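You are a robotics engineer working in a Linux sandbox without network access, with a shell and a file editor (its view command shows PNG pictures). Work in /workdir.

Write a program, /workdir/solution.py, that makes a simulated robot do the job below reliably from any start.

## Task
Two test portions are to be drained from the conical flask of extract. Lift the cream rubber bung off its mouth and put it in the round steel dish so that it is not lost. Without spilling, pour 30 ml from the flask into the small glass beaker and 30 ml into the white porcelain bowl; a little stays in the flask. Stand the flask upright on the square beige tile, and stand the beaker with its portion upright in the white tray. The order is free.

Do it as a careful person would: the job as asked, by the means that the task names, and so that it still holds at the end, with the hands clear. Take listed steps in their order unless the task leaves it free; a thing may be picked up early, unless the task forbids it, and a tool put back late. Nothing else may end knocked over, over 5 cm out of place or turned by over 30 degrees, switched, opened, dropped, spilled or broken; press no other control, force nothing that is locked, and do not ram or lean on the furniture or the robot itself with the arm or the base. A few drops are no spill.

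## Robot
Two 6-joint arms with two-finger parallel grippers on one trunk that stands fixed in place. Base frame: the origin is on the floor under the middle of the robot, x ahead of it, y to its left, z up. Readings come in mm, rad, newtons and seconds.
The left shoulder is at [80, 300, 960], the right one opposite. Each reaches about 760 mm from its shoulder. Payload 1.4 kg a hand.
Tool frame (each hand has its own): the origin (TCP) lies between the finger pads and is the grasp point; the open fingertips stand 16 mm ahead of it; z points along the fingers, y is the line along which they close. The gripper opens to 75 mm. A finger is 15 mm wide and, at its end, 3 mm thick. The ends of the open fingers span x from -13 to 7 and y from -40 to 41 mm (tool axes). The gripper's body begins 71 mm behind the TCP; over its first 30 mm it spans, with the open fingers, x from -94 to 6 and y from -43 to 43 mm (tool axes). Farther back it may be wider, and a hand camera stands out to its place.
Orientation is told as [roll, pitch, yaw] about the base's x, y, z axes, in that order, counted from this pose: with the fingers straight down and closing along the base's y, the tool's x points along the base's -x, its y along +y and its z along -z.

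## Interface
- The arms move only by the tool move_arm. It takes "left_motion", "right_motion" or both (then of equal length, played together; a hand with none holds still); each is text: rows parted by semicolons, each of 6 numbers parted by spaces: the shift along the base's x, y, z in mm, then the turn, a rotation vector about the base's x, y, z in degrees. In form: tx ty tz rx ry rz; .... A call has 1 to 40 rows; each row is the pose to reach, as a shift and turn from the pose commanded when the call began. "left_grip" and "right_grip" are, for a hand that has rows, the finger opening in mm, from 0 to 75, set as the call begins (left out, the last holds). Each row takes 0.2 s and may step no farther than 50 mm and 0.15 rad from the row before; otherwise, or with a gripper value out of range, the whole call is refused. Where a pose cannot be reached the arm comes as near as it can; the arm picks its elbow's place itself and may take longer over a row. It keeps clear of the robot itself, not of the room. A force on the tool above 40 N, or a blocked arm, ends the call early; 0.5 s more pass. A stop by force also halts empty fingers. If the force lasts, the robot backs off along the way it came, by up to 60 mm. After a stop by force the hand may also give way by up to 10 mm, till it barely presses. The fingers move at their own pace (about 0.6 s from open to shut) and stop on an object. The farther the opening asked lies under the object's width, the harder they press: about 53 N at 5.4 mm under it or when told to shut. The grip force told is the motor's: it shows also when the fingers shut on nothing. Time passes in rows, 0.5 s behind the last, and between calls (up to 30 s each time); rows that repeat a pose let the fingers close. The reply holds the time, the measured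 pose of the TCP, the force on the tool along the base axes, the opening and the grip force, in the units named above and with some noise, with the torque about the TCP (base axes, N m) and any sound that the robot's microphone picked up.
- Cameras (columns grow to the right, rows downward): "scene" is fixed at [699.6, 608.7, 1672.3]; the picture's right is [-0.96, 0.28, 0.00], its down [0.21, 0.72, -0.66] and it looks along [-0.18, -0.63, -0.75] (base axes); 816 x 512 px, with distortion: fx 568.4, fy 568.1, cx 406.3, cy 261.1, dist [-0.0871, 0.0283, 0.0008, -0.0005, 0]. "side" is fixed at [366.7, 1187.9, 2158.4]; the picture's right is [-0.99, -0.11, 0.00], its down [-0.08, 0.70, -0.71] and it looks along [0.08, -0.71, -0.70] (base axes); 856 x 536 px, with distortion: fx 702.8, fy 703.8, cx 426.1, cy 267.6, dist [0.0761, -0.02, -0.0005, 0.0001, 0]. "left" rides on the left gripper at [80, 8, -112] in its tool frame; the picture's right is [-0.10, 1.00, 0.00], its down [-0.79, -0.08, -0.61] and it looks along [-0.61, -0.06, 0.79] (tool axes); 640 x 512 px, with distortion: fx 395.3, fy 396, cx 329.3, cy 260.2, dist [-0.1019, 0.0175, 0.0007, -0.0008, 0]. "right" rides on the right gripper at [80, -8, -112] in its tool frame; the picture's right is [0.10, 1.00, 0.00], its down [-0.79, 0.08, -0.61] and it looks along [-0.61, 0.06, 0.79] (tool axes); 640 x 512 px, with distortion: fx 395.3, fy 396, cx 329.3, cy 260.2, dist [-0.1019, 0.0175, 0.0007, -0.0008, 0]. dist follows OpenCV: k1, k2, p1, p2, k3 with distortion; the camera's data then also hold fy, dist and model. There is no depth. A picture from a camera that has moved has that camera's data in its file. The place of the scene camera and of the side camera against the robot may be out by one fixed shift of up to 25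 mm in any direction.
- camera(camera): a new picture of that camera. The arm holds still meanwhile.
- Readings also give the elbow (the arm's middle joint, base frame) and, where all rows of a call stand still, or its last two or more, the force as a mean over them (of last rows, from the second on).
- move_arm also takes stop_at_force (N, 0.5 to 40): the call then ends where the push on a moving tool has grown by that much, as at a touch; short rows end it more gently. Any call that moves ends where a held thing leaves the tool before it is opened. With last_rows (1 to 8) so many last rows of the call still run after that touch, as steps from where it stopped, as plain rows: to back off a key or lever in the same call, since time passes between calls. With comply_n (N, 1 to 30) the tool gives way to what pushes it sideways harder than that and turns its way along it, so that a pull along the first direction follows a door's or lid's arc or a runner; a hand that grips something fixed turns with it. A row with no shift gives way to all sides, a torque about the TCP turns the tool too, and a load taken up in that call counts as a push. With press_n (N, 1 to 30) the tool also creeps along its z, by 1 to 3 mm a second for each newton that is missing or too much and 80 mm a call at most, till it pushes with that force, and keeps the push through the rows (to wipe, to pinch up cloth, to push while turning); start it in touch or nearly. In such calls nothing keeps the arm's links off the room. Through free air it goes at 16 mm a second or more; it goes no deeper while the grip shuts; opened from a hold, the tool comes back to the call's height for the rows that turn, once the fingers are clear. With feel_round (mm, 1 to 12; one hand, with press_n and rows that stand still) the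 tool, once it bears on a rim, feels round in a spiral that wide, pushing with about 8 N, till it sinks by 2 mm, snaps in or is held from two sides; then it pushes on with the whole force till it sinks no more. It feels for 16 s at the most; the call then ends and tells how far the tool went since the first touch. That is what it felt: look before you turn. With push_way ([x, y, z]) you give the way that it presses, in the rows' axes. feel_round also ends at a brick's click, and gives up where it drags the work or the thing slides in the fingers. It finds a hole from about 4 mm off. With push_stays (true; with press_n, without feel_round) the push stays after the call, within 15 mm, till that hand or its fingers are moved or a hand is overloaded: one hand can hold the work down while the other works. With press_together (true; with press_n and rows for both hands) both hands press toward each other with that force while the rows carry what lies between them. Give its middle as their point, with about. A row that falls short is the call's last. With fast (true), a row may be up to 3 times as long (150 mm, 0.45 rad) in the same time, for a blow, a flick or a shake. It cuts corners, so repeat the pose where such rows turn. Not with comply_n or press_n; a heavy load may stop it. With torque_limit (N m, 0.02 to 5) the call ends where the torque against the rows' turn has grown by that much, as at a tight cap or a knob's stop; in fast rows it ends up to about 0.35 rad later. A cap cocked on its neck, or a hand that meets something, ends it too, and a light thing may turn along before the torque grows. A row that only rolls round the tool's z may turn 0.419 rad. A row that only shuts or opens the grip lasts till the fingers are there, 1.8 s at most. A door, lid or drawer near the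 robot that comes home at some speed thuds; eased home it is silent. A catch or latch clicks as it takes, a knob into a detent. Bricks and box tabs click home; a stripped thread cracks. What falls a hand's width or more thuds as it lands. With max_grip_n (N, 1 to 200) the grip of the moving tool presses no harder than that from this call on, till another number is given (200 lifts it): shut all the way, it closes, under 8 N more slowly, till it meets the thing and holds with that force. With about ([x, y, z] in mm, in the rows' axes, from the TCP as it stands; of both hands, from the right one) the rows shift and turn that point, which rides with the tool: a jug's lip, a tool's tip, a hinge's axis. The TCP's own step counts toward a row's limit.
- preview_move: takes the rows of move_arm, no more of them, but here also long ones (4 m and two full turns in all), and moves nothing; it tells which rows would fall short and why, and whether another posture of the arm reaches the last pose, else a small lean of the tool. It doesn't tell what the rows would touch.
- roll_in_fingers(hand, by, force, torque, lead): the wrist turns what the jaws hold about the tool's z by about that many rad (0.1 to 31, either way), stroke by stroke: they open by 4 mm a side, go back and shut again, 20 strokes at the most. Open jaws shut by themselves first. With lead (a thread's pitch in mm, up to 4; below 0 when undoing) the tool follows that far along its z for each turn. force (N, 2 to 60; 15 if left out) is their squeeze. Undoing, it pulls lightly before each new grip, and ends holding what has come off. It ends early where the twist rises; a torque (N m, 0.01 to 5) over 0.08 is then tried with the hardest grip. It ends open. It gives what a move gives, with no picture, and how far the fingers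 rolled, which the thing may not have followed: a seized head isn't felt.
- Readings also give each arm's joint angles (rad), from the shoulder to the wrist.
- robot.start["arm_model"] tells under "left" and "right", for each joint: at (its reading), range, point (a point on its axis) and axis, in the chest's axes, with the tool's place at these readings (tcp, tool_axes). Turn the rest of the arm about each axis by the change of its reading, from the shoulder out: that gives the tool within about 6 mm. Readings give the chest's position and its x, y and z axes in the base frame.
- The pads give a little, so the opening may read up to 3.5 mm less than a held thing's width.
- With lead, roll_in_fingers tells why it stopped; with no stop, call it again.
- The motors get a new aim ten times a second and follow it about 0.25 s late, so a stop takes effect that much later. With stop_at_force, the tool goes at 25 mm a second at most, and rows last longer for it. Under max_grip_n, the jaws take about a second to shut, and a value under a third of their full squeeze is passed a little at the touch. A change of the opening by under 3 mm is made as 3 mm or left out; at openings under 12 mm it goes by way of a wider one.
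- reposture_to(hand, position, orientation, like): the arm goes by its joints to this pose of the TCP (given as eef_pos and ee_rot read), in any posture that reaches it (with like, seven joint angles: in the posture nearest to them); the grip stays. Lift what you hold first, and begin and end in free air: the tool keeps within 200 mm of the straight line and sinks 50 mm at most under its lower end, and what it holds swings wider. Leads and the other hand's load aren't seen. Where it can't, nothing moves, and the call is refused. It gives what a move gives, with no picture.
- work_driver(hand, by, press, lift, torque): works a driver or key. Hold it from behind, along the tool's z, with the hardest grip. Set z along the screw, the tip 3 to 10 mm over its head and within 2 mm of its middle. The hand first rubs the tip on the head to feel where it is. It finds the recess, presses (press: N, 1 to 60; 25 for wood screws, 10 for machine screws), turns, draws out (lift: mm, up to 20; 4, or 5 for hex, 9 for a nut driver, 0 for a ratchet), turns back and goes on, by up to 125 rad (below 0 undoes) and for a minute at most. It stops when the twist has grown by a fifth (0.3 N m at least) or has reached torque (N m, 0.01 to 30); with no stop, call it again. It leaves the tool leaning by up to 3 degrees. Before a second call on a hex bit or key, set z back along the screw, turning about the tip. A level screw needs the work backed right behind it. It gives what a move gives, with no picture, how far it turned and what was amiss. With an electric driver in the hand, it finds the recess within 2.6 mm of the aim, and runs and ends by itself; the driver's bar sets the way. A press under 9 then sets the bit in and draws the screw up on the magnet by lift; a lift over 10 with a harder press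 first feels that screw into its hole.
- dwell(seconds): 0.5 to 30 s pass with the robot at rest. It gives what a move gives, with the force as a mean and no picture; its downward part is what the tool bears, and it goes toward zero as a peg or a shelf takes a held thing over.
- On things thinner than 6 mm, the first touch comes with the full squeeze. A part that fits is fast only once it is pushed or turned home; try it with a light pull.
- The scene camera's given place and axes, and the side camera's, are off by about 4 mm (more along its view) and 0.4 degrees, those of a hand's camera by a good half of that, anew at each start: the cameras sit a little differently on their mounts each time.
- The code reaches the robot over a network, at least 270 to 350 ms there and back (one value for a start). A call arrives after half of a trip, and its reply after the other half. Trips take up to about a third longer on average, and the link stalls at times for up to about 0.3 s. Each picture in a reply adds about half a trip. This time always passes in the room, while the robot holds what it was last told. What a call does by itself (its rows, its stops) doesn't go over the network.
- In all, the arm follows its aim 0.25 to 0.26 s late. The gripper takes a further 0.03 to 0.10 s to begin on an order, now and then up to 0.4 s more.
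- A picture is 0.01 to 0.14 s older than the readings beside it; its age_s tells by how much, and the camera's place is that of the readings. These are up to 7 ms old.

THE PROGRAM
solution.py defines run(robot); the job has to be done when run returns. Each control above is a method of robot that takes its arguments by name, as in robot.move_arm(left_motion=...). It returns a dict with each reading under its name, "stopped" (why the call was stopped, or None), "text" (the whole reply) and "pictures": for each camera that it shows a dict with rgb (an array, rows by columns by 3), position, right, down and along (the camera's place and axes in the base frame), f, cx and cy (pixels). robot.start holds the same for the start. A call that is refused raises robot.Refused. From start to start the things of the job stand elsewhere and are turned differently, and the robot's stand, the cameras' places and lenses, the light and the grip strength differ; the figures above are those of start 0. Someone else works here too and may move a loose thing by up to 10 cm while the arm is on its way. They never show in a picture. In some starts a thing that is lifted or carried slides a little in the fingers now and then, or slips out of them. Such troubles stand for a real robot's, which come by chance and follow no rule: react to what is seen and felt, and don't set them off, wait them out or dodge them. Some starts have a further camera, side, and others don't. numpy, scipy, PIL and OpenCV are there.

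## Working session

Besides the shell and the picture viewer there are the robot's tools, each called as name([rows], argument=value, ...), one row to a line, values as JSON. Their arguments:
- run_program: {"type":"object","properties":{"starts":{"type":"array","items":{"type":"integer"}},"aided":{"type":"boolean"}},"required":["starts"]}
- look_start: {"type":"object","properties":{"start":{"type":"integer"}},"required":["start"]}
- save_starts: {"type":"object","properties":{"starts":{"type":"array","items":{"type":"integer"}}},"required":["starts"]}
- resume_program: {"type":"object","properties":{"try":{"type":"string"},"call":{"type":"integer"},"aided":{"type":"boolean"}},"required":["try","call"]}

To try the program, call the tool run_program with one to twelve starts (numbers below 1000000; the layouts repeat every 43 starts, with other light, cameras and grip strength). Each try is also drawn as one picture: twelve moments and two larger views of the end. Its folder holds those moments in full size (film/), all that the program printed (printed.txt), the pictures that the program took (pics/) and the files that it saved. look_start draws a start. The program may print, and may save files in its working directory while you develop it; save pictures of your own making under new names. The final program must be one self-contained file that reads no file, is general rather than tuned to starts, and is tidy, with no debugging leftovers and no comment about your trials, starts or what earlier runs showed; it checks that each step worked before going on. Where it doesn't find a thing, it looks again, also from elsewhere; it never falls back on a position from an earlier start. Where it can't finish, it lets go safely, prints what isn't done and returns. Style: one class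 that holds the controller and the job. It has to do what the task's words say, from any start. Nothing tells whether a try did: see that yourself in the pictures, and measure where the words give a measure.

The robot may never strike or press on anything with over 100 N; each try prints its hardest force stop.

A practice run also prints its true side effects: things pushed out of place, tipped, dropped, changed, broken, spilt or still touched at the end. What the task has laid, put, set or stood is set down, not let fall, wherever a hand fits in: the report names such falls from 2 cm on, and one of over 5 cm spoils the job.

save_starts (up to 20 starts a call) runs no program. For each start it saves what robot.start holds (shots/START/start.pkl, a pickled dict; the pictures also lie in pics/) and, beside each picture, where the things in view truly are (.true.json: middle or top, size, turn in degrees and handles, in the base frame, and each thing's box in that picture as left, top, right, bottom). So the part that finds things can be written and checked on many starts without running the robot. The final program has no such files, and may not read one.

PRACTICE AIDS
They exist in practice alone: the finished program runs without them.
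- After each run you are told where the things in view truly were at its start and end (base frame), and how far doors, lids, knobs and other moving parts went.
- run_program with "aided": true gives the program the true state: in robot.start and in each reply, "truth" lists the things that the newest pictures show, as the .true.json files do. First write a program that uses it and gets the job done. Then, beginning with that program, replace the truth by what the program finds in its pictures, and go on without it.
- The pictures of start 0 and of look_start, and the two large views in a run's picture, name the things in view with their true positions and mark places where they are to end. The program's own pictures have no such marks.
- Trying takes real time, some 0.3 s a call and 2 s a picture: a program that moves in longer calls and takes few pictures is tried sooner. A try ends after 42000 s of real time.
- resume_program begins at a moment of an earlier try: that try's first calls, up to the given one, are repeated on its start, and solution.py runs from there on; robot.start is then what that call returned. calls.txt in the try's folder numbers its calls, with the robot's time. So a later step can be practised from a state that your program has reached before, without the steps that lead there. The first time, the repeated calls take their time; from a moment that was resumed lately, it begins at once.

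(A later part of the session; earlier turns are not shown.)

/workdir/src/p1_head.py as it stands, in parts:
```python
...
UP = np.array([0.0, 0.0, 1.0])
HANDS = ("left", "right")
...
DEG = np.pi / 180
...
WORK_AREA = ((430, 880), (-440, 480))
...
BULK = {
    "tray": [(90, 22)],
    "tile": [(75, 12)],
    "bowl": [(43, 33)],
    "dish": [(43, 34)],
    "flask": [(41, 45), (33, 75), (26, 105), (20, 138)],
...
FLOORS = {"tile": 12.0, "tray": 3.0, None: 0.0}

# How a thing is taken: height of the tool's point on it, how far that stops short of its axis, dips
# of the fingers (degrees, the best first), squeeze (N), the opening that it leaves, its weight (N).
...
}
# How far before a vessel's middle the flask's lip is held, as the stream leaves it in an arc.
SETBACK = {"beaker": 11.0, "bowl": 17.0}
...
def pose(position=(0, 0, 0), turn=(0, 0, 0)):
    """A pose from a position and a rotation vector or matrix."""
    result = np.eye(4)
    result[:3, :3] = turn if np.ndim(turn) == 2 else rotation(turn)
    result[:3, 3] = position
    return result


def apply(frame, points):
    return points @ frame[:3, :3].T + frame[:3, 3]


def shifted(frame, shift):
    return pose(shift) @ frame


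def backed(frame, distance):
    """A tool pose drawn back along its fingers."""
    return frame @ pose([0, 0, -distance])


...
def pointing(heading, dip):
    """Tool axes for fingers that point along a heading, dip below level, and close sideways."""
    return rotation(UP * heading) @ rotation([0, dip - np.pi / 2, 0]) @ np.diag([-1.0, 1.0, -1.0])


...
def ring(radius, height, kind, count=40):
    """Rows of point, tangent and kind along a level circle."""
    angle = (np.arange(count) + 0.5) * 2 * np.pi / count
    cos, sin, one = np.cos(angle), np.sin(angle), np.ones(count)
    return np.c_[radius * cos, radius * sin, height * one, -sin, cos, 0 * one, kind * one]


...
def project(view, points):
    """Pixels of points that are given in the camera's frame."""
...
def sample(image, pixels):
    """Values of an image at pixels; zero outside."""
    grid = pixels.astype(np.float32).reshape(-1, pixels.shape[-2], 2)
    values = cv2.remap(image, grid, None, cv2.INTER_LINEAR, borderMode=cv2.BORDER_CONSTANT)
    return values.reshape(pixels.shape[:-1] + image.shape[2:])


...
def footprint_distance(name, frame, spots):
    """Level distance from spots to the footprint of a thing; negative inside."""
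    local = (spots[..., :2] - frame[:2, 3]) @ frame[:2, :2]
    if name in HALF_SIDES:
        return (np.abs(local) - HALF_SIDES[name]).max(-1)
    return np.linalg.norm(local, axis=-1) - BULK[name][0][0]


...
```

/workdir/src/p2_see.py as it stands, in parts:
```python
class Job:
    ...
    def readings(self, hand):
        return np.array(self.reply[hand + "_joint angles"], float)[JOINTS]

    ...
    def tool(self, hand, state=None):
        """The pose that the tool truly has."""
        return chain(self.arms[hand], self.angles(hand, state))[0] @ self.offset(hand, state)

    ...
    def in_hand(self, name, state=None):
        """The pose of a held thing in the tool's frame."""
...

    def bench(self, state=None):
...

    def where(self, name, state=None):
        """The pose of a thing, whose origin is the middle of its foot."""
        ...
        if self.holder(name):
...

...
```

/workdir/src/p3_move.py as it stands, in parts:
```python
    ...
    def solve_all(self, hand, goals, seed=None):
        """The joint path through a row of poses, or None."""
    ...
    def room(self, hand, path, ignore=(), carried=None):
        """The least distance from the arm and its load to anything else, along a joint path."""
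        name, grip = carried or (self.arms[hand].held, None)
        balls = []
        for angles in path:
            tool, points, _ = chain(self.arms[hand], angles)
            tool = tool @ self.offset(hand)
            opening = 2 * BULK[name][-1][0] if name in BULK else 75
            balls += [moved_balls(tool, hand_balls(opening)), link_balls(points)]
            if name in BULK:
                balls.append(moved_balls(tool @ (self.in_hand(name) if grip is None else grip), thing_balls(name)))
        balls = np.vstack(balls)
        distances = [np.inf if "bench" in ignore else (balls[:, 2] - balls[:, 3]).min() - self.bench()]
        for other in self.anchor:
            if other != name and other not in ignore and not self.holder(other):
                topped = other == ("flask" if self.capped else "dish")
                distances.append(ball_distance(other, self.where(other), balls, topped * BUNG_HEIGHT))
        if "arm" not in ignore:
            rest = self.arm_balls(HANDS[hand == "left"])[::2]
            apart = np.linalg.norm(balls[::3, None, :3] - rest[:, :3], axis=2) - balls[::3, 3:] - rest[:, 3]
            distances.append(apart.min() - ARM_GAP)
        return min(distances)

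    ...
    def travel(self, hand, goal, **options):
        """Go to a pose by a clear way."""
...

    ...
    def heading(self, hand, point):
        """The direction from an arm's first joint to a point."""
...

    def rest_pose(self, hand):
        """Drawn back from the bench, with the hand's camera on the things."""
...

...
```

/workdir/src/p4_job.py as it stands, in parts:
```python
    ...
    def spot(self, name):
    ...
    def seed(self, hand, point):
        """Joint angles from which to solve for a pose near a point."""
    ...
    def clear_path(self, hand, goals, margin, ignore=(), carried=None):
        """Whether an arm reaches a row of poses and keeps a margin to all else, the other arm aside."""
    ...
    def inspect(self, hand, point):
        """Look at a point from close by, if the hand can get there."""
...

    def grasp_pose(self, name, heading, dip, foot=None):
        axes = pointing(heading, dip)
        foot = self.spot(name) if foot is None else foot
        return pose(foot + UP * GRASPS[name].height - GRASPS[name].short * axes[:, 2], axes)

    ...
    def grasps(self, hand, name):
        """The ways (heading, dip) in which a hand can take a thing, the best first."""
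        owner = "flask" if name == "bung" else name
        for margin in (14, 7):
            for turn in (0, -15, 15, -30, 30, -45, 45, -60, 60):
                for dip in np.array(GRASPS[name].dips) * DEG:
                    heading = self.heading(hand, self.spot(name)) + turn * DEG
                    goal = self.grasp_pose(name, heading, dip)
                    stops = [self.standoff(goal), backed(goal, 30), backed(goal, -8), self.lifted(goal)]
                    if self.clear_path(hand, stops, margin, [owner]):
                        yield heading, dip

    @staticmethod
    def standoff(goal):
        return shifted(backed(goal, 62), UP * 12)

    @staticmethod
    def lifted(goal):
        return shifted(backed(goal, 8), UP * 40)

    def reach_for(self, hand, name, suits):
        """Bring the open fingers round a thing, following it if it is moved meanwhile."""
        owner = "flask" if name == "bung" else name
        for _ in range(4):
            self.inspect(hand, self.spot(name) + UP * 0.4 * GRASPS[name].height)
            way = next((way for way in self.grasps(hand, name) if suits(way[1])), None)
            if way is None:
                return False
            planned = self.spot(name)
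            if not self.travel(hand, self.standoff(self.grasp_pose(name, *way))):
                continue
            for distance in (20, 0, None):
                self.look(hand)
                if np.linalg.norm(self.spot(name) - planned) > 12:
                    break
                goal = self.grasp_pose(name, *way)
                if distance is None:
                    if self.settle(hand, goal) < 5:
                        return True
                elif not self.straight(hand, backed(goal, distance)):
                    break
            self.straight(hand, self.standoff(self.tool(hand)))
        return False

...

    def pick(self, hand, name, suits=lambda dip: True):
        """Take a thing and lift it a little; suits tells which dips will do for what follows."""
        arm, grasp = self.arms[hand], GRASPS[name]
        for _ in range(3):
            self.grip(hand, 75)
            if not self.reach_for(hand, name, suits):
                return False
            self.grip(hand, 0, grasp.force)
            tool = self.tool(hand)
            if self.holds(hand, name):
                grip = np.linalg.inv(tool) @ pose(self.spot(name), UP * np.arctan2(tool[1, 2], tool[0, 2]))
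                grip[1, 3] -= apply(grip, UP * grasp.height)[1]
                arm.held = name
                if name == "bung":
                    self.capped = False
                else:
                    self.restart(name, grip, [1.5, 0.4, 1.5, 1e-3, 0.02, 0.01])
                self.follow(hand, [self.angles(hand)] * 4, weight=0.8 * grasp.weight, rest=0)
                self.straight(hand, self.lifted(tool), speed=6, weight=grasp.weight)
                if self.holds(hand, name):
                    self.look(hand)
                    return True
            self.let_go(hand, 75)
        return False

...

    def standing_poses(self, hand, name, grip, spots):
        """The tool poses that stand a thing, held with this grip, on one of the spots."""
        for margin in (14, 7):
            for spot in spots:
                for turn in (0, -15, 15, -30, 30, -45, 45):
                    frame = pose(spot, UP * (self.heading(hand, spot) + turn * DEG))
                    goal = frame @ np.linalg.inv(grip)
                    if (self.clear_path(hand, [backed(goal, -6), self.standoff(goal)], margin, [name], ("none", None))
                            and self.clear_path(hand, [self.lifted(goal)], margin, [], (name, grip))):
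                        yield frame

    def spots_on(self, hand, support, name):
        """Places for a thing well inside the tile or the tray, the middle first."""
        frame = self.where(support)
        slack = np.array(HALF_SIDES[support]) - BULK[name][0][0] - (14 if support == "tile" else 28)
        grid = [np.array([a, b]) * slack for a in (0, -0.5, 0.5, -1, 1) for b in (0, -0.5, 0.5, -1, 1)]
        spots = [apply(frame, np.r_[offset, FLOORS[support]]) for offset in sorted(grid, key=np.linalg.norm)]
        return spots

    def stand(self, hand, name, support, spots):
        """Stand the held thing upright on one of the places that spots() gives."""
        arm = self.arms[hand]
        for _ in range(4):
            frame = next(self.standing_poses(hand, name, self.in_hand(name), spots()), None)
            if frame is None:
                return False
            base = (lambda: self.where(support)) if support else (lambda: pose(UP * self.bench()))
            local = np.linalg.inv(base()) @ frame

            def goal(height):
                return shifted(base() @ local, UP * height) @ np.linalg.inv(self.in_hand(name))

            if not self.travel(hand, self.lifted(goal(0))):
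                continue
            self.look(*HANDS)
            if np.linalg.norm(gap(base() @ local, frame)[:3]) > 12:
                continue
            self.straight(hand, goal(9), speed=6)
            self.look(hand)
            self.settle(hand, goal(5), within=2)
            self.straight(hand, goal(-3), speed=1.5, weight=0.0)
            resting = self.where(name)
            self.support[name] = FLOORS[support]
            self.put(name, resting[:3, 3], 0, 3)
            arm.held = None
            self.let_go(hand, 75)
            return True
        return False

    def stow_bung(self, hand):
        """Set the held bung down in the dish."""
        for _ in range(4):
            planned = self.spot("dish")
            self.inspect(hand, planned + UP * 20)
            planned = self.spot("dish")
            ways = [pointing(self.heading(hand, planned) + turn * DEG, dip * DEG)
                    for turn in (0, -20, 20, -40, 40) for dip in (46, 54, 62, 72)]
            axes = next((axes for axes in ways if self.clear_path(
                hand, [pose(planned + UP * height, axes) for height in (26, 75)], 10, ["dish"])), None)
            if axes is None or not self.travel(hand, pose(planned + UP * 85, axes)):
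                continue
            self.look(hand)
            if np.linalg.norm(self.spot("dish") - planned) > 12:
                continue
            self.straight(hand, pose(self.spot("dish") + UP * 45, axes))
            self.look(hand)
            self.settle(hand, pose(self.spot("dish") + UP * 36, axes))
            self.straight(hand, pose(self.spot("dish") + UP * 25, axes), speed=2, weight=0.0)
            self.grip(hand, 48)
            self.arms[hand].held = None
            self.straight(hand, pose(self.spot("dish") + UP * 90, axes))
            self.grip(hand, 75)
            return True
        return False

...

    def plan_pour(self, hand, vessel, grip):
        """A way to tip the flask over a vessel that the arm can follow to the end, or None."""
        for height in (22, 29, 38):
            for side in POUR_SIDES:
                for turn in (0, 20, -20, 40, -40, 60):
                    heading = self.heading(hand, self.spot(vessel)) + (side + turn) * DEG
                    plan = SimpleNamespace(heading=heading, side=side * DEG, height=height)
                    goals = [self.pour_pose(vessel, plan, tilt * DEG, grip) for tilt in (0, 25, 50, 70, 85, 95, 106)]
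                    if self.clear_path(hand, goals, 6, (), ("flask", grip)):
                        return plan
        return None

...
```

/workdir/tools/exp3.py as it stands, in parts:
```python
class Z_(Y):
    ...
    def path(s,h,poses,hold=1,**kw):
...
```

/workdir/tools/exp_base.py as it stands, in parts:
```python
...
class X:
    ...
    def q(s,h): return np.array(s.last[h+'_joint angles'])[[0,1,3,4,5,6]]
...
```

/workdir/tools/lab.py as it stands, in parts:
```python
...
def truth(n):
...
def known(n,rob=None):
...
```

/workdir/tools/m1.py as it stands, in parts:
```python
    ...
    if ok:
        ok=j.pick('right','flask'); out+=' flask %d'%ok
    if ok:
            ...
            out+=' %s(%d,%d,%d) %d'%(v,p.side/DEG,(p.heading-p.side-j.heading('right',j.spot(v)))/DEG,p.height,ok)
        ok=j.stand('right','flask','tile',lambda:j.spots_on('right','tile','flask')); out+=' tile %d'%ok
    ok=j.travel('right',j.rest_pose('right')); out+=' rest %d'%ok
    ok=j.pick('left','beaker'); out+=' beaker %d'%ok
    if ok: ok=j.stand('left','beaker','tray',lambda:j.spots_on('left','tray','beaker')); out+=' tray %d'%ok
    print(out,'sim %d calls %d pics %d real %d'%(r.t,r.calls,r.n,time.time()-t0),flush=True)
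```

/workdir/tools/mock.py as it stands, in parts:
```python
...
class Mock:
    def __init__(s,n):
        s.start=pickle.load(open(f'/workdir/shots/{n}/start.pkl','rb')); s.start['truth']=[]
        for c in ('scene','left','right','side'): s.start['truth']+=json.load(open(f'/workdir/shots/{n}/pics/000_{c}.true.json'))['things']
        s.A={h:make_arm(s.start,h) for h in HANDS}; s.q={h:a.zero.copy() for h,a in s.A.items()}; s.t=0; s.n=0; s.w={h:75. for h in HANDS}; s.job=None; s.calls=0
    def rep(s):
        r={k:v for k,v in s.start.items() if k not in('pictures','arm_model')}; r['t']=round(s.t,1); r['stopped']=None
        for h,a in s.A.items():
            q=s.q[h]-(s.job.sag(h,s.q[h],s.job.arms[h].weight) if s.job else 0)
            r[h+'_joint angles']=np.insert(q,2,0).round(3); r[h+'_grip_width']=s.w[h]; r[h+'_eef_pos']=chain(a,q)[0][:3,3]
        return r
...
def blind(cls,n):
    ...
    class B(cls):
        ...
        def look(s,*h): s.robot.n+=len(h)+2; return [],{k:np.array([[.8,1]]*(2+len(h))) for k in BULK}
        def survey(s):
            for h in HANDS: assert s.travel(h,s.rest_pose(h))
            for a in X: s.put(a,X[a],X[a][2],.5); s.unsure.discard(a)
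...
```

```bash
cd /workdir/tools; cat > m2.py <<'E'
from mock import *
lab.POUR_SIDES=(60,50,70,-55,-68)
def traced(cls,names):
    for nm in names:
        def mk(nm,f):
            def g(s,*a,**k):
                r=f(s,*a,**k); h=a[0]
                print(' ',nm,[x for x in a if isinstance(x,str)],'->',r if not isinstance(r,(list,tuple)) else 'list',s.tool(h)[:3,3].round(0),'dip %.0f'%(-np.arcsin(s.tool(h)[2,2])/DEG),s.readings(h).round(2)); return r
            return g
        setattr(cls,nm,mk(nm,getattr(cls,nm)))
    return cls
for n in map(int,sys.argv[1:]):
    r=Mock(n); j=traced(blind(Job,n),['travel','straight','settle','reach_for','grip'])(r); j.survey(); print(n,j.spot('flask'))
    ok=j.pick('right','bung') and j.stow_bung('right')
E
python m2.py 0 2 | head -60
```

```text
  travel ['left'] -> True [ 329.  285. 1024.] dip 51 [-0.04 -0.42  2.08  0.86  1.33 -0.32]
  travel ['right'] -> True [ 329. -285. 1023.] dip 52 [-0.04 -0.42  2.08  0.86  1.33 -0.32]
0 [720. -63. 788.]
  grip ['right'] -> 75 [ 329. -285. 1023.] dip 52 [-0.04 -0.42  2.08  0.86  1.33 -0.32]
  travel ['right'] -> False [ 329. -285. 1023.] dip 52 [-0.04 -0.42  2.08  0.86  1.33 -0.32]
  travel ['right'] -> True [ 575. -106.  978.] dip 50 [0.36 0.63 1.11 0.69 1.59 0.02]
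  travel ['right'] -> True [665. -84. 969.] dip 25 [ 0.34  0.72  1.28  0.    1.56 -0.  ]
  straight ['right'] -> True [701. -68. 945.] dip 25 [0.35 0.93 1.02 0.06 1.58 0.  ]
  straight ['right'] -> True [719. -65. 937.] dip 25 [ 0.34  1.04  0.84  0.12  1.56 -0.  ]
  settle ['right'] -> 5.018940340493347 [717. -62. 947.] dip 23 [0.35 1.02 0.86 0.11 1.58 0.  ]
  straight ['right'] -> True [663. -81. 988.] dip 23 [ 0.35  0.69  1.28 -0.    1.58  0.01]
  travel ['right'] -> False [663. -81. 988.] dip 23 [ 0.35  0.69  1.28 -0.    1.58  0.01]
  travel ['right'] -> True [ 575. -106.  985.] dip 49 [0.36 0.62 1.11 0.69 1.59 0.02]
  travel ['right'] -> True [665. -84. 969.] dip 25 [ 0.34  0.72  1.28  0.    1.56 -0.  ]
  straight ['right'] -> True [701. -68. 945.] dip 25 [0.35 0.93 1.02 0.06 1.58 0.  ]
  straight ['right'] -> True [719. -65. 937.] dip 25 [ 0.34  1.04  0.84  0.12  1.56 -0.  ]
  settle ['right'] -> 5.429595998267778 [717. -62. 947.] dip 23 [0.35 1.02 0.86 0.1  1.58 0.  ]
  straight ['right'] -> True [663. -81. 988.] dip 23 [ 0.35  0.69  1.29 -0.01  1.58  0.01]
  travel ['right'] -> False [663. -81. 988.] dip 23 [ 0.35  0.69  1.29 -0.01  1.58  0.01]
  travel ['right'] -> True [ 575. -106.  984.] dip 49 [0.36 0.62 1.11 0.69 1.59 0.02]
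  travel ['right'] -> True [665. -84. 969.] dip 25 [ 0.34  0.72  1.28  0.    1.56 -0.  ]
  straight ['right'] -> True [701. -68. 945.] dip 25 [0.35 0.93 1.02 0.05 1.58 0.  ]
  straight ['right'] -> True [719. -65. 936.] dip 25 [ 0.34  1.04  0.84  0.12  1.56 -0.  ]
  settle ['right'] -> 5.005995463102728 [717. -62. 947.] dip 23 [0.35 1.02 0.86 0.1  1.58 0.  ]
  straight ['right'] -> True [662. -81. 988.] dip 23 [ 0.35  0.69  1.29 -0.01  1.58  0.01]
  travel ['right'] -> False [662. -81. 988.] dip 23 [ 0.35  0.69  1.29 -0.01  1.58  0.01]
  travel ['right'] -> True [ 575. -106.  984.] dip 49 [0.36 0.62 1.11 0.69 1.59 0.02]
  travel ['right'] -> True [665. -84. 970.] dip 25 [ 0.34  0.72  1.28  0.    1.56 -0.  ]
  straight ['right'] -> True [701. -68. 945.] dip 25 [0.35 0.93 1.02 0.05 1.58 0.  ]
  straight ['right'] -> True [719. -65. 937.] dip 25 [ 0.34  1.04  0.84  0.12  1.56 -0.  ]
  settle ['right'] -> 5.188621271284282 [717. -62. 947.] dip 23 [0.35 1.02 0.86 0.1  1.58 0.  ]
  straight ['right'] -> True [662. -81. 988.] dip 23 [ 0.35  0.69  1.29 -0.01  1.58  0.01]
  reach_for ['right', 'bung'] -> False [662. -81. 988.] dip 23 [ 0.35  0.69  1.29 -0.01  1.58  0.01]
  travel ['left'] -> True [ 329.  285. 1023.] dip 51 [-0.04 -0.42  2.08  0.86  1.33 -0.32]
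  travel ['right'] -> True [ 329. -285. 1023.] dip 51 [-0.04 -0.42  2.08  0.86  1.33 -0.32]
2 [698. 114. 788.]
  grip ['right'] -> 75 [ 329. -285. 1023.] dip 51 [-0.04 -0.42  2.08  0.86  1.33 -0.32]
  travel ['right'] -> False [ 329. -285. 1023.] dip 51 [-0.04 -0.42  2.08  0.86  1.33 -0.32]
  travel ['right'] -> False [ 329. -285. 1023.] dip 51 [-0.04 -0.42  2.08  0.86  1.33 -0.32]
  travel ['right'] -> False [ 329. -285. 1023.] dip 51 [-0.04 -0.42  2.08  0.86  1.33 -0.32]
  travel ['right'] -> True [ 516.    6. 1014.] dip 50 [0.6  0.65 0.94 0.84 1.59 0.02]
  reach_for ['right', 'bung'] -> False [ 516.    6. 1014.] dip 50 [0.6  0.65 0.94 0.84 1.59 0.02]
```

```bash
cd /workdir/tools; python - <<'E'
p=open('mock.py').read()
p=p.replace("s.t=0; s.n=0;","s.t=0; s.n=0; s.p={h:a.zero.copy() for h,a in s.A.items()};")
p=p.replace("q=s.q[h]-(s.job.sag(h,s.q[h],s.job.arms[h].weight) if s.job else 0)","q=s.p[h]-(s.job.sag(h,s.p[h],s.job.arms[h].weight) if s.job else 0)")
p=p.replace("s.t+=.2\n","s.t+=.2; s.p[h]=np.clip(s.p[h],s.q[h]-.9*FRICTION,s.q[h]+.9*FRICTION)\n")
open('mock.py','w').write(p)
E
export OMP_NUM_THREADS=1 OPENBLAS_NUM_THREADS=1; (timeout 550 python m1.py $(seq 0 19) > /tmp/a.txt 2>&1 &  timeout 550 python m1.py $(seq 20 39) > /tmp/b.txt 2>&1; wait); cat /tmp/a.txt /tmp/b.txt; python - <<'E'
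from lab import *
for n in range(40):
    X=truth(n); print(n,int(np.hypot(X['flask'][0]-60,X['flask'][1]+300)),int(np.hypot(X['flask'][0]-60,X['flask'][1]-300)),end=' | ')
E
```

```text
 0 bung 0 rest 1 beaker 1 tray 1 sim 82 calls 29 pics 49 real 0
 1 bung 1 flask 1 dip 18 beaker(59,0,22) 1 bowl(50,40,22) 1 tile 1 rest 1 beaker 1 tray 0 sim 169 calls 51 pics 61 real 1
 2 bung 0 rest 1 beaker 1 tray 1 sim 57 calls 19 pics 25 real 0
 3 bung 0 rest 1 beaker 1 tray 0 sim 64 calls 23 pics 42 real 1
 4 bung 0 rest 1 beaker 1 tray 1 sim 83 calls 29 pics 49 real 1
 5 bung 0 rest 1 beaker 1 tray 1 sim 83 calls 29 pics 49 real 0
 6 bung 0 rest 1 beaker 1 tray 1 sim 83 calls 29 pics 49 real 1
 7 bung 0 rest 1 beaker 1 tray 1 sim 82 calls 29 pics 49 real 0
 8 bung 0 rest 1 beaker 1 tray 1 sim 82 calls 29 pics 49 real 0
 9 bung 0 rest 1 beaker 1 tray 1 sim 83 calls 29 pics 49 real 0
10 bung 0 rest 1 beaker 1 tray 0 sim 65 calls 23 pics 42 real 1
11 bung 0 rest 1 beaker 1 tray 1 sim 83 calls 29 pics 49 real 0
12 bung 0 rest 1 beaker 1 tray 1 sim 59 calls 19 pics 25 real 0
13 bung 0 rest 1 beaker 1 tray 1 sim 57 calls 19 pics 25 real 1
14 bung 0 rest 1 beaker 1 tray 1 sim 82 calls 29 pics 49 real 0
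15 bung 0 rest 1 beaker 1 tray 1 sim 82 calls 29 pics 49 real 0
16 bung 0 rest 1 beaker 1 tray 1 sim 58 calls 19 pics 25 real 1
17 bung 1 flask 1 dip 26 beaker(59,0,22) 1 bowl(50,60,22) 1 tile 1 rest 1 beaker 1 tray 1 sim 190 calls 57 pics 68 real 1
18 bung 1 flask 1 dip 18 beaker(59,20,22) 1 bowl(59,0,22) 1 tile 1 rest 1 beaker 1 tray 1 sim 185 calls 57 pics 68 real 1
19 bung 0 rest 1 beaker 1 tray 0 sim 64 calls 23 pics 42 real 1
20 bung 1 flask 1 dip 18 beaker(59,20,22) 1 bowl(59,40,22) 1 tile 1 rest 1 beaker 1 tray 1 sim 184 calls 57 pics 68 real 1
21 bung 0 rest 1 beaker 1 tray 1 sim 83 calls 29 pics 49 real 0
22 bung 1 flask 1 dip 26 beaker(59,0,22) 1 bowl(50,19,22) 1 tile 1 rest 1 beaker 1 tray 0 sim 169 calls 52 pics 61 real 1
23 bung 0 rest 1 beaker 1 tray 1 sim 57 calls 19 pics 25 real 0
24 bung 0 rest 1 beaker 1 tray 1 sim 83 calls 29 pics 49 real 0
25 bung 0 rest 1 beaker 1 tray 1 sim 57 calls 19 pics 25 real 0
26 bung 0 rest 1 beaker 1 tray 1 sim 83 calls 29 pics 49 real 0
27 bung 0 rest 1 beaker 1 tray 1 sim 84 calls 29 pics 49 real 0
28 bung 0 rest 1 beaker 1 tray 1 sim 84 calls 29 pics 49 real 0
29 bung 0 rest 1 beaker 1 tray 1 sim 82 calls 29 pics 49 real 1
30 bung 0 rest 1 beaker 1 tray 1 sim 57 calls 19 pics 25 real 0
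31 bung 0 rest 1 beaker 1 tray 1 sim 56 calls 19 pics 25 real 1
32 bung 0 rest 1 beaker 1 tray 1 sim 83 calls 29 pics 49 real 0
33 bung 0 rest 1 beaker 1 tray 1 sim 82 calls 29 pics 49 real 0
34 bung 1 flask 1 dip 18 beaker(59,0,22) 1 bowl(59,39,22) 1 tile 1 rest 1 beaker 1 tray 1 sim 189 calls 59 pics 68 real 1
35 bung 0 rest 1 beaker 1 tray 0 sim 40 calls 13 pics 18 real 1
36 bung 1 flask 1 dip 26 beaker(59,0,22) 1 bowl(50,60,22) 1 tile 1 rest 1 beaker 1 tray 1 sim 192 calls 59 pics 68 real 1
37 bung 0 rest 1 beaker 1 tray 1 sim 84 calls 29 pics 49 real 1
38 bung 0 rest 1 beaker 1 tray 1 sim 56 calls 19 pics 25 real 0
39 bung 0 rest 1 beaker 1 tray 1 sim 83 calls 29 pics 49 real 0
0 701 753 | 1 698 706 | 2 760 664 | 3 679 702 | 4 650 709 | 5 739 713 | 6 714 723 | 7 693 682 | 8 693 709 | 9 728 683 | 10 718 727 | 11 754 708 | 12 772 739 | 13 778 768 | 14 708 689 | 15 730 671 | 16 775 775 | 17 659 696 | 18 700 673 | 19 628 620 | 20 717 723 | 21 681 734 | 22 688 659 | 23 783 739 | 24 742 691 | 25 847 770 | 26 757 777 | 27 627 694 | 28 752 727 | 29 688 756 | 30 760 764 | 31 801 692 | 32 745 696 | 33 755 745 | 34 737 690 | 35 775 734 | 36 686 656 | 37 641 688 | 38 779 701 | 39 712 692 | 
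```

```bash
cd /workdir/tools; python m2.py 0 | tail -12; cat > /tmp/t.py <<'E'
import sys; sys.path.insert(0,'/workdir/tools')
from lab import *
j,X=known(0); p=j.spot('dish'); print(p)
for dip in (40,46,54,62,72):
    axes=pointing(j.heading('right',p),dip*DEG); path=j.solve_all('right',[pose(p+UP*h,axes) for h in (26,75)],j.seed('right',p))
    print(dip,None if path is None else (np.round(path,2),j.room('right',path,('arm','dish'))))
for n in (1,3,10,19,22,35):
    j,X=known(n); print(n,{k:v.round(1) for k,v in X.items() if k in('tray','beaker')})
E
python /tmp/t.py
```

```text
  travel ['right'] -> True [ 575. -107.  981.] dip 49 [0.36 0.62 1.12 0.69 1.58 0.01]
  travel ['right'] -> True [665. -83. 978.] dip 24 [ 0.34  0.71  1.27  0.01  1.57 -0.  ]
  straight ['right'] -> True [701. -70. 949.] dip 24 [ 0.34  0.92  1.02  0.05  1.57 -0.  ]
  straight ['right'] -> True [718. -64. 942.] dip 24 [ 0.34  1.03  0.85  0.11  1.57 -0.  ]
  settle ['right'] -> 0.2336213566536065 [718. -64. 942.] dip 24 [ 0.34  1.03  0.85  0.11  1.57 -0.  ]
  reach_for ['right', 'bung'] -> True [718. -64. 942.] dip 24 [ 0.34  1.03  0.85  0.11  1.57 -0.  ]
  grip ['right'] -> 31.5 [718. -64. 942.] dip 24 [ 0.34  1.03  0.85  0.11  1.57 -0.  ]
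  straight ['right'] -> True [711. -66. 986.] dip 24 [ 0.34  0.98  0.78  0.24  1.57 -0.  ]
  travel ['right'] -> True [ 399. -268.  930.] dip 57 [ 0.1  -0.06  2.14  0.48  1.59  0.02]
  travel ['right'] -> True [ 399. -268.  930.] dip 57 [ 0.1  -0.06  2.14  0.48  1.59  0.02]
  travel ['right'] -> True [ 399. -268.  930.] dip 57 [ 0.1  -0.06  2.14  0.48  1.59  0.02]
  travel ['right'] -> True [ 400. -268.  930.] dip 57 [ 0.1  -0.06  2.14  0.48  1.59  0.02]
[ 492. -269.  788.]
40 (array([[ 0.07,  0.41,  2.32, -0.46,  1.57, -0.  ],
       [ 0.07,  0.25,  2.27, -0.25,  1.57, -0.  ]]), np.float64(11.008445992826296))
46 (array([[ 0.07,  0.41,  2.22, -0.26,  1.57, -0.  ],
       [ 0.07,  0.28,  2.15, -0.06,  1.57, -0.  ]]), np.float64(9.992598157204498))
54 (array([[ 0.07,  0.45,  2.06, -0.  ,  1.57, -0.  ],
       [ 0.07,  0.34,  1.99,  0.18,  1.57, -0.  ]]), np.float64(8.894041515252638))
62 (array([[ 0.07,  0.52,  1.89,  0.24,  1.57, -0.  ],
       [ 0.07,  0.43,  1.81,  0.42,  1.57, -0.  ]]), np.float64(8.109383105502275))
72 (array([[ 0.07,  0.64,  1.65,  0.54,  1.57, -0.  ],
       [ 0.07,  0.56,  1.56,  0.7 ,  1.57, -0.  ]]), np.float64(7.595920848975425))
1 {'beaker': array([518. ,  63. ,  -1.4]), 'tray': array([688. , 215. ,   3.1])}
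3 {'beaker': array([634. ,  81. ,  -1.9]), 'tray': array([650., 220.,   0.])}
10 {'beaker': array([490. ,  69. ,  -1.6]), 'tray': array([558. , 302. ,   1.7])}
19 {'beaker': array([486. ,  33. ,  -2.8]), 'tray': array([682., 177.,  -3.])}
22 {'beaker': array([491. ,  66. ,  -0.8]), 'tray': array([599., 219.,  -0.])}
35 {'beaker': array([646. , 106. ,   2.2]), 'tray': array([595. , 298. ,   1.6])}
```

```bash
cd /workdir; python - <<'E'
p=open('src/p1_head.py').read()
a=p.index('# How a thing is taken'); b=p.index('# How far before a vessel')
p=p[:a]+'''# How a thing is taken: the squeeze (N), the opening that it leaves, its weight (N), and the holds, the
# best first: height of the tool's point, how far that stops short of the axis, dip of the fingers.
GRASPS = {
    "bung": SimpleNamespace(force=20, width=31.5, weight=0.3,
                            holds=((153, 2, 24), (153, 2, 34), (153, 3, 14), (152, 5, 5))),
    "flask": SimpleNamespace(force=200, width=37.0, weight=2.05,
                             holds=((105, 5, 18), (105, 5, 26), (106, 5, 34), (108, 6, 10), (114, 8, 3))),
    "beaker": SimpleNamespace(force=25, width=50.0, weight=0.5,
                              holds=((46, 0, 42), (46, 0, 52), (54, 0, 35), (46, 0, 62), (58, 3, 28))),
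}
POUR_SIDES = (60, 50, 70, -55, -68)
'''+p[b:]
open('src/p1_head.py','w').write(p)

p=open('src/p4_job.py').read()
a=p.index('    def grasp_pose'); b=p.index('    @staticmethod')
p=p[:a]+'''    @staticmethod
    def grip_of(hold):
        """The pose that a thing has in the tool's frame when it is taken with this hold."""
        height, short, dip = hold
        return np.linalg.inv(backed(pose(UP * height, pointing(0, dip * DEG)), short))

    def grasp_pose(self, name, heading, hold):
        return pose(self.spot(name), UP * heading) @ np.linalg.inv(self.grip_of(hold))

    def plan_grasp(self, hand, name, suits=None, ignore=()):
        """A way (heading, hold) for a hand to take a thing, or None; suits tells which grips will do."""
        ignore = ["flask" if name == "bung" else name, *ignore]
        verdicts = {}
        for margin in (14, 7):
            for turn in (0, -15, 15, -30, 30, -45, 45, -60, 60):
                for hold in GRASPS[name].holds:
                    heading = self.heading(hand, self.spot(name)) + turn * DEG
                    goal = self.grasp_pose(name, heading, hold)
                    stops = [backed(goal, 7 - margin), backed(goal, 30), self.standoff(goal), self.lifted(goal)]
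                    if verdicts.get(hold, True) and self.clear_path(hand, stops, margin, ignore):
                        verdicts[hold] = suits is None or suits(self.grip_of(hold))
                        if verdicts[hold]:
                            return heading, hold
        return None

'''+p[b:]
p=p.replace('''        owner = "flask" if name == "bung" else name
        for _ in range(4):
            self.inspect(hand, self.spot(name) + UP * 0.4 * GRASPS[name].height)
            way = next((way for way in self.grasps(hand, name) if suits(way[1])), None)
''','''        for _ in range(4):
            self.inspect(hand, self.spot(name) + UP * 0.4 * GRASPS[name].holds[0][0])
            way = self.plan_grasp(hand, name, suits)
''')
p=p.replace('''    def pick(self, hand, name, suits=lambda dip: True):
        """Take a thing and lift it a little; suits tells which dips will do for what follows."""''','''    def pick(self, hand, name, suits=None):
        """Take a thing and lift it a little; suits tells which grips will do for what follows."""''')
p=p.replace("grip[1, 3] -= apply(grip, UP * grasp.height)[1]","grip[1, 3] -= apply(grip, UP * grasp.holds[0][0])[1]")
p=p.replace("for height in (26, 75)], 10, [\"dish\"])","for height in (30, 75)], 9, [\"dish\"])")
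a=p.index('    def standing_poses'); b=p.index('    def spots_on')
p=p[:a]+'''    def plan_stand(self, hand, name, grip, spots, ignore=()):
        """A pose on one of the spots in which a thing with this grip can be stood, or None."""
        for margin in (14, 7):
            for spot in spots:
                for turn in (0, -15, 15, -30, 30, -45, 45):
                    frame = pose(spot, UP * (self.heading(hand, spot) + turn * DEG))
                    goal = frame @ np.linalg.inv(grip)
                    if (self.clear_path(hand, [backed(goal, -4), self.standoff(goal)], margin, [name, *ignore], (None, None))
                            and self.clear_path(hand, [self.lifted(goal)], margin, ignore, (name, grip))):
                        return frame
        return None

'''+p[b:]
p=p.replace("frame = next(self.standing_poses(hand, name, self.in_hand(name), spots()), None)","frame = self.plan_stand(hand, name, self.in_hand(name), spots())")
p=p.replace("def spots_on(self, hand, support, name):","def spots_on(self, support, name):")
p=p.replace('''        spots = [apply(frame, np.r_[offset, FLOORS[support]]) for offset in sorted(grid, key=np.linalg.norm)]
        return spots
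''','''        return [apply(frame, np.r_[offset, FLOORS[support]]) for offset in sorted(grid, key=np.linalg.norm)]
''')
p=p.replace('''    def plan_pour(self, hand, vessel, grip):''','''    def plan_pour(self, hand, vessel, grip, ignore=()):''')
p=p.replace('''if self.clear_path(hand, goals, 6, (), ("flask", grip)):''','''if self.clear_path(hand, goals, 6, ignore, ("flask", grip)):''')
p+='''
    # ------------------------------------------------------------ making room

    def pours_with(self, grip):
        """Whether the right hand, holding the flask so, can do both pours and reach the tile."""
        return (self.plan_pour("right", "beaker", grip) is not None
                and self.plan_pour("right", "bowl", grip, ["beaker"]) is not None
                and self.plan_stand("right", "flask", grip, self.spots_on("tile", "flask"), ["beaker"]) is not None)

    def flask_at_hand(self, suits=None, ignore=()):
        """Whether the right hand can take the bung, if that is still on, and then the flask."""
        return ((not self.capped or self.plan_grasp("right", "bung", None, ignore) is not None)
                and self.plan_grasp("right", "flask", suits, ignore) is not None)

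    def fits_tray(self, grip):
        return self.plan_stand("left", "beaker", grip, self.spots_on("tray", "beaker")) is not None

    def workable(self):
        return self.flask_at_hand(self.pours_with) and self.plan_grasp("left", "beaker", self.fits_tray, ["flask"]) is not None

    def bare(self, views, spot, radius):
        """Whether some picture shows nothing but the dark bench round a spot."""
        disc = np.vstack([ring(share * radius, 0, 0, 48)[:, :3] for share in np.linspace(0.1, 1, 16)]) + spot
        for view in views:
            pixels = project(view, apply(np.linalg.inv(self.eye(view)), disc))
            if sample(view.clear, pixels).mean() > 0.97 and sample(view.brightness, pixels).max() < -0.7:
                return True
        return False

    def free_spots(self, name, views):
        """Bare places on the bench for a thing, the nearest first."""
        (near, _), (right, left) = WORK_AREA
        spots = np.array([[x, y, self.bench()] for x in range(near + 100, 780, 25) for y in range(right + 200, left - 200, 25)])
        radius = BULK[name][0][0]
        for other in set(BULK) - {name}:
            spots = spots[footprint_distance(other, self.where(other), spots) > radius + 25]
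        distances = np.linalg.norm(spots - self.spot(name), axis=1)
        return [spots[k] for k in np.argsort(distances) if distances[k] > 35 and self.bare(views, spots[k], radius + 10)]

    def holds_if(self, name, spot, test):
        """The outcome of a test, were a thing standing at spot."""
        anchor = self.anchor[name]
        self.anchor[name] = shifted(anchor, (spot - self.spot(name)) * [1, 1, 0])
        outcome = test()
        self.anchor[name] = anchor
        return outcome

    def shift_thing(self, name, test):
        """Move a thing to the nearest bare place where the test holds, with either hand."""
        hands = [hand for hand in HANDS if self.plan_grasp(hand, name)]
        for spot in self.free_spots(name, self.look(*HANDS)[0]) if hands else ():
            if not all(self.holds_if(name, spot + shift, test) for shift in ([0, 0, 0], [8, 8, 0], [-8, -8, 0])):
                continue
            for hand in sorted(hands, key=lambda hand: np.linalg.norm(self.spot(name) - self.arms[hand].points[0])):
                def suits(grip):
                    return self.plan_stand(hand, name, grip, [spot]) is not None

                if self.plan_grasp(hand, name, suits):
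                    moved = self.pick(hand, name, suits) and self.stand(hand, name, None, lambda: [spot])
                    self.travel(hand, self.rest_pose(hand))
                    return moved
        return False

    def arrange(self):
        """Move the flask into the right hand's reach and the beaker out of its way, as far as needed."""
        def flask_free():
            return any(self.plan_grasp(hand, "flask") for hand in HANDS)

        for _ in range(4):
            if self.workable():
                return True
            if self.flask_at_hand(None, ["beaker"]) and self.shift_thing("beaker", self.workable):
                continue
            if not flask_free():
                self.shift_thing("beaker", flask_free)
            elif not self.shift_thing("flask", self.workable):
                self.shift_thing("flask", self.flask_at_hand)
        return self.workable()
'''
open('src/p4_job.py','w').write(p)
p=open('src/p3_move.py').read()
p=p.replace("name, grip = carried or (self.arms[hand].held, None)","name, grip = (self.arms[hand].held, None) if carried is None else carried")
open('src/p3_move.py','w').write(p)
p=open('tools/mock.py').read()
p=p.replace("        def survey(s):","        def bare(s,*a): return True\n        def survey(s):")
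open('tools/mock.py','w').write(p)
p=open('tools/m1.py').read()
p=p.replace("lab.POUR_SIDES=(60,50,70,-55,-68)\n","").replace("spots_on('right',","spots_on(").replace("spots_on('left',","spots_on(")
p=p.replace("    ok=j.pick('right','bung')","    P={k:j.spot(k) for k in ('flask','beaker')}; ok=j.arrange(); out+=' arr %d %s'%(ok,[(k[0],*(j.spot(k)-v)[:2].round().astype(int).tolist()) for k,v in P.items() if np.linalg.norm(j.spot(k)-v)>5])\n    ok=j.pick('right','bung')")
p=p.replace("j.pick('right','flask')","j.pick('right','flask',j.pours_with)").replace("j.pick('left','beaker')","j.pick('left','beaker',j.fits_tray)")
open('tools/m1.py','w').write(p)
E
cd tools; export OMP_NUM_THREADS=1 OPENBLAS_NUM_THREADS=1; (timeout 550 python m1.py $(seq 0 19) > /tmp/a.txt 2>&1 &  timeout 550 python m1.py $(seq 20 39) > /tmp/b.txt 2>&1; wait); cat /tmp/a.txt /tmp/b.txt
```

```text
 0 arr 1 [] bung 1 flask 1 dip 18 beaker(59,20,22) 1 bowl(59,0,22) 1 tile 1 rest 1 beaker 1 tray 1 sim 189 calls 59 pics 68 real 2
 1 arr 1 [] bung 1 flask 1 dip 18 beaker(59,0,22) 1 bowl(50,40,22) 1 tile 1 rest 1 beaker 1 tray 1 sim 187 calls 57 pics 68 real 1
mock: short row
mock: short row
 2 arr 1 [] bung 1 flask 1 dip  9 beaker(59,0,22) 1 bowl(59,20,22) 1 tile 1 rest 1 beaker 1 tray 1 sim 187 calls 57 pics 68 real 2
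 3 arr 1 [] bung 1 flask 1 dip 18 beaker(59,19,22) 1 bowl(59,40,22) 1 tile 1 rest 1 beaker 1 tray 1 sim 186 calls 57 pics 68 real 3
 4 arr 1 [] bung 1 flask 1 dip 26 beaker(59,0,22) 1 bowl(50,0,22) 1 tile 1 rest 1 beaker 1 tray 1 sim 185 calls 57 pics 68 real 3
 5 arr 1 [] bung 1 flask 0 rest 1 beaker 1 tray 1 sim 100 calls 35 pics 49 real 4
 6 arr 1 [] bung 1 flask 1 dip 26 beaker(59,20,22) 1 bowl(50,40,22) 1 tile 1 rest 1 beaker 1 tray 1 sim 188 calls 58 pics 68 real 2
 7 arr 1 [] bung 1 flask 1 dip 26 beaker(59,19,22) 1 bowl(50,59,22) 1 tile 1 rest 1 beaker 1 tray 1 sim 186 calls 57 pics 68 real 2
 8 arr 1 [] bung 1 flask 1 dip 18 beaker(59,0,22) 1 bowl(59,-19,22) 1 tile 1 rest 1 beaker 1 tray 1 sim 186 calls 57 pics 68 real 2
 9 arr 1 [] bung 1 flask 1 dip 18 beaker(59,0,22) 1 bowl(59,40,22) 1 tile 1 rest 1 beaker 1 tray 1 sim 189 calls 57 pics 68 real 2
10 arr 1 [] bung 1 flask 1 dip 18 beaker(59,0,22) 1 bowl(50,60,22) 1 tile 1 rest 1 beaker 1 tray 1 sim 191 calls 57 pics 68 real 2
11 arr 1 [] bung 1 flask 1 dip 10 beaker(59,0,22) 1 bowl(50,-20,22) 1 tile 1 rest 1 beaker 1 tray 1 sim 187 calls 57 pics 68 real 2
12 arr 0 [] bung 0 rest 1 beaker 1 tray 1 sim 58 calls 19 pics 57 real 105
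13 arr 0 [] bung 0 rest 1 beaker 1 tray 1 sim 57 calls 19 pics 41 real 51
14 arr 1 [] bung 1 flask 1 dip 25 beaker(59,20,22) 1 bowl(50,40,22) 1 tile 1 rest 1 beaker 1 tray 1 sim 190 calls 59 pics 68 real 2
15 arr 1 [] bung 1 flask 1 dip 18 beaker(59,20,22) 1 bowl(59,20,22) 1 tile 1 rest 1 beaker 1 tray 1 sim 189 calls 58 pics 68 real 1
16 arr 1 [('f', -14, -39)] bung 1 flask 1 dip  9 beaker(70,19,22) 1 bowl(50,60,22) 1 tile 1 rest 1 beaker 1 tray 1 sim 234 calls 72 pics 94 real 7
17 arr 1 [] bung 1 flask 1 dip 26 beaker(59,0,22) 1 bowl(50,60,22) 1 tile 1 rest 1 beaker 1 tray 1 sim 190 calls 57 pics 68 real 2
18 arr 1 [] bung 1 flask 1 dip 18 beaker(59,20,22) 1 bowl(59,0,22) 1 tile 1 rest 1 beaker 1 tray 1 sim 185 calls 57 pics 68 real 2
19 arr 1 [] bung 1 flask 1 dip 26 beaker(59,0,22) 1 bowl(50,60,22) 1 tile 1 rest 1 beaker 1 tray 1 sim 192 calls 59 pics 68 real 1
20 arr 1 [] bung 1 flask 1 dip 18 beaker(59,20,22) 1 bowl(59,40,22) 1 tile 1 rest 1 beaker 1 tray 1 sim 184 calls 57 pics 68 real 1
21 arr 1 [] bung 1 flask 1 dip 26 beaker(59,0,22) 1 bowl(50,60,22) 1 tile 1 rest 1 beaker 1 tray 1 sim 190 calls 57 pics 68 real 2
22 arr 1 [] bung 1 flask 1 dip 26 beaker(59,0,22) 1 bowl(50,19,22) 1 tile 1 rest 1 beaker 1 tray 1 sim 187 calls 58 pics 68 real 1
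23 arr 1 [('f', -76, -23)] bung 1 flask 1 dip 18 beaker(70,19,22) 0 bowl(59,40,22) 1 tile 1 rest 1 beaker 1 tray 1 sim 219 calls 70 pics 94 real 16
24 arr 1 [] bung 1 flask 1 dip 18 beaker(59,20,22) 1 bowl(59,40,22) 1 tile 1 rest 1 beaker 1 tray 1 sim 191 calls 59 pics 68 real 2
25 arr 1 [('f', -70, -147), ('b', 12, -62)] bung 1 flask 1 dip  3 beaker(70,20,22) 1 bowl(59,20,22) 1 tile 1 rest 1 beaker 1 tray 1 sim 281 calls 87 pics 120 real 17
26 arr 1 [] bung 1 flask 1 dip  9 beaker(59,20,22) 1 bowl(59,20,22) 1 tile 1 rest 1 beaker 1 tray 1 sim 186 calls 57 pics 68 real 2
27 arr 1 [] bung 1 flask 1 dip 26 beaker(59,0,22) 1 bowl(50,20,22) 1 tile 1 rest 1 beaker 1 tray 1 sim 184 calls 57 pics 68 real 0
28 arr 1 [('f', -29, -21)] bung 1 flask 1 dip 25 beaker(59,0,22) 1 bowl(50,60,22) 1 tile 1 rest 1 beaker 1 tray 1 sim 233 calls 72 pics 94 real 5
29 arr 1 [] bung 1 flask 1 dip 18 beaker(59,0,22) 1 bowl(59,0,22) 1 tile 1 rest 1 beaker 1 tray 1 sim 186 calls 57 pics 68 real 3
30 arr 1 [] bung 1 flask 1 dip 10 beaker(59,0,22) 1 bowl(59,-20,22) 1 tile 1 rest 1 beaker 1 tray 1 sim 187 calls 57 pics 68 real 1
31 arr 1 [('f', -76, -2)] bung 1 flask 1 dip 10 beaker(70,19,22) 0 bowl(59,20,22) 1 tile 1 rest 1 beaker 1 tray 1 sim 210 calls 68 pics 94 real 9
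32 arr 1 [] bung 1 flask 1 dip 10 beaker(59,0,22) 1 bowl(59,0,22) 1 tile 1 rest 1 beaker 1 tray 1 sim 187 calls 57 pics 68 real 2
33 arr 1 [] bung 1 flask 1 dip 10 beaker(59,0,22) 1 bowl(59,40,22) 1 tile 1 rest 1 beaker 1 tray 1 sim 186 calls 57 pics 68 real 1
34 arr 1 [] bung 1 flask 1 dip 18 beaker(59,0,22) 1 bowl(59,39,22) 1 tile 1 rest 1 beaker 1 tray 1 sim 189 calls 59 pics 68 real 1
35 arr 1 [('f', -219, -144), ('b', -42, 4)] bung 1 flask 1 dip 18 beaker(59,20,22) 1 bowl(59,0,22) 1 tile 1 rest 1 beaker 1 tray 1 sim 274 calls 87 pics 120 real 14
36 arr 1 [] bung 1 flask 1 dip 26 beaker(59,0,22) 1 bowl(50,60,22) 1 tile 1 rest 1 beaker 1 tray 1 sim 192 calls 59 pics 68 real 2
37 arr 1 [] bung 1 flask 1 dip 26 beaker(59,0,22) 1 bowl(50,60,22) 1 tile 1 rest 1 beaker 1 tray 1 sim 194 calls 59 pics 68 real 2
38 arr 0 [('f', -453, 208)] bung 0 rest 1 beaker 0 sim 139 calls 43 pics 97 real 122
39 arr 1 [] bung 1 flask 1 dip 18 beaker(59,0,22) 1 bowl(59,40,22) 1 tile 1 rest 1 beaker 1 tray 1 sim 188 calls 57 pics 68 real 2
```

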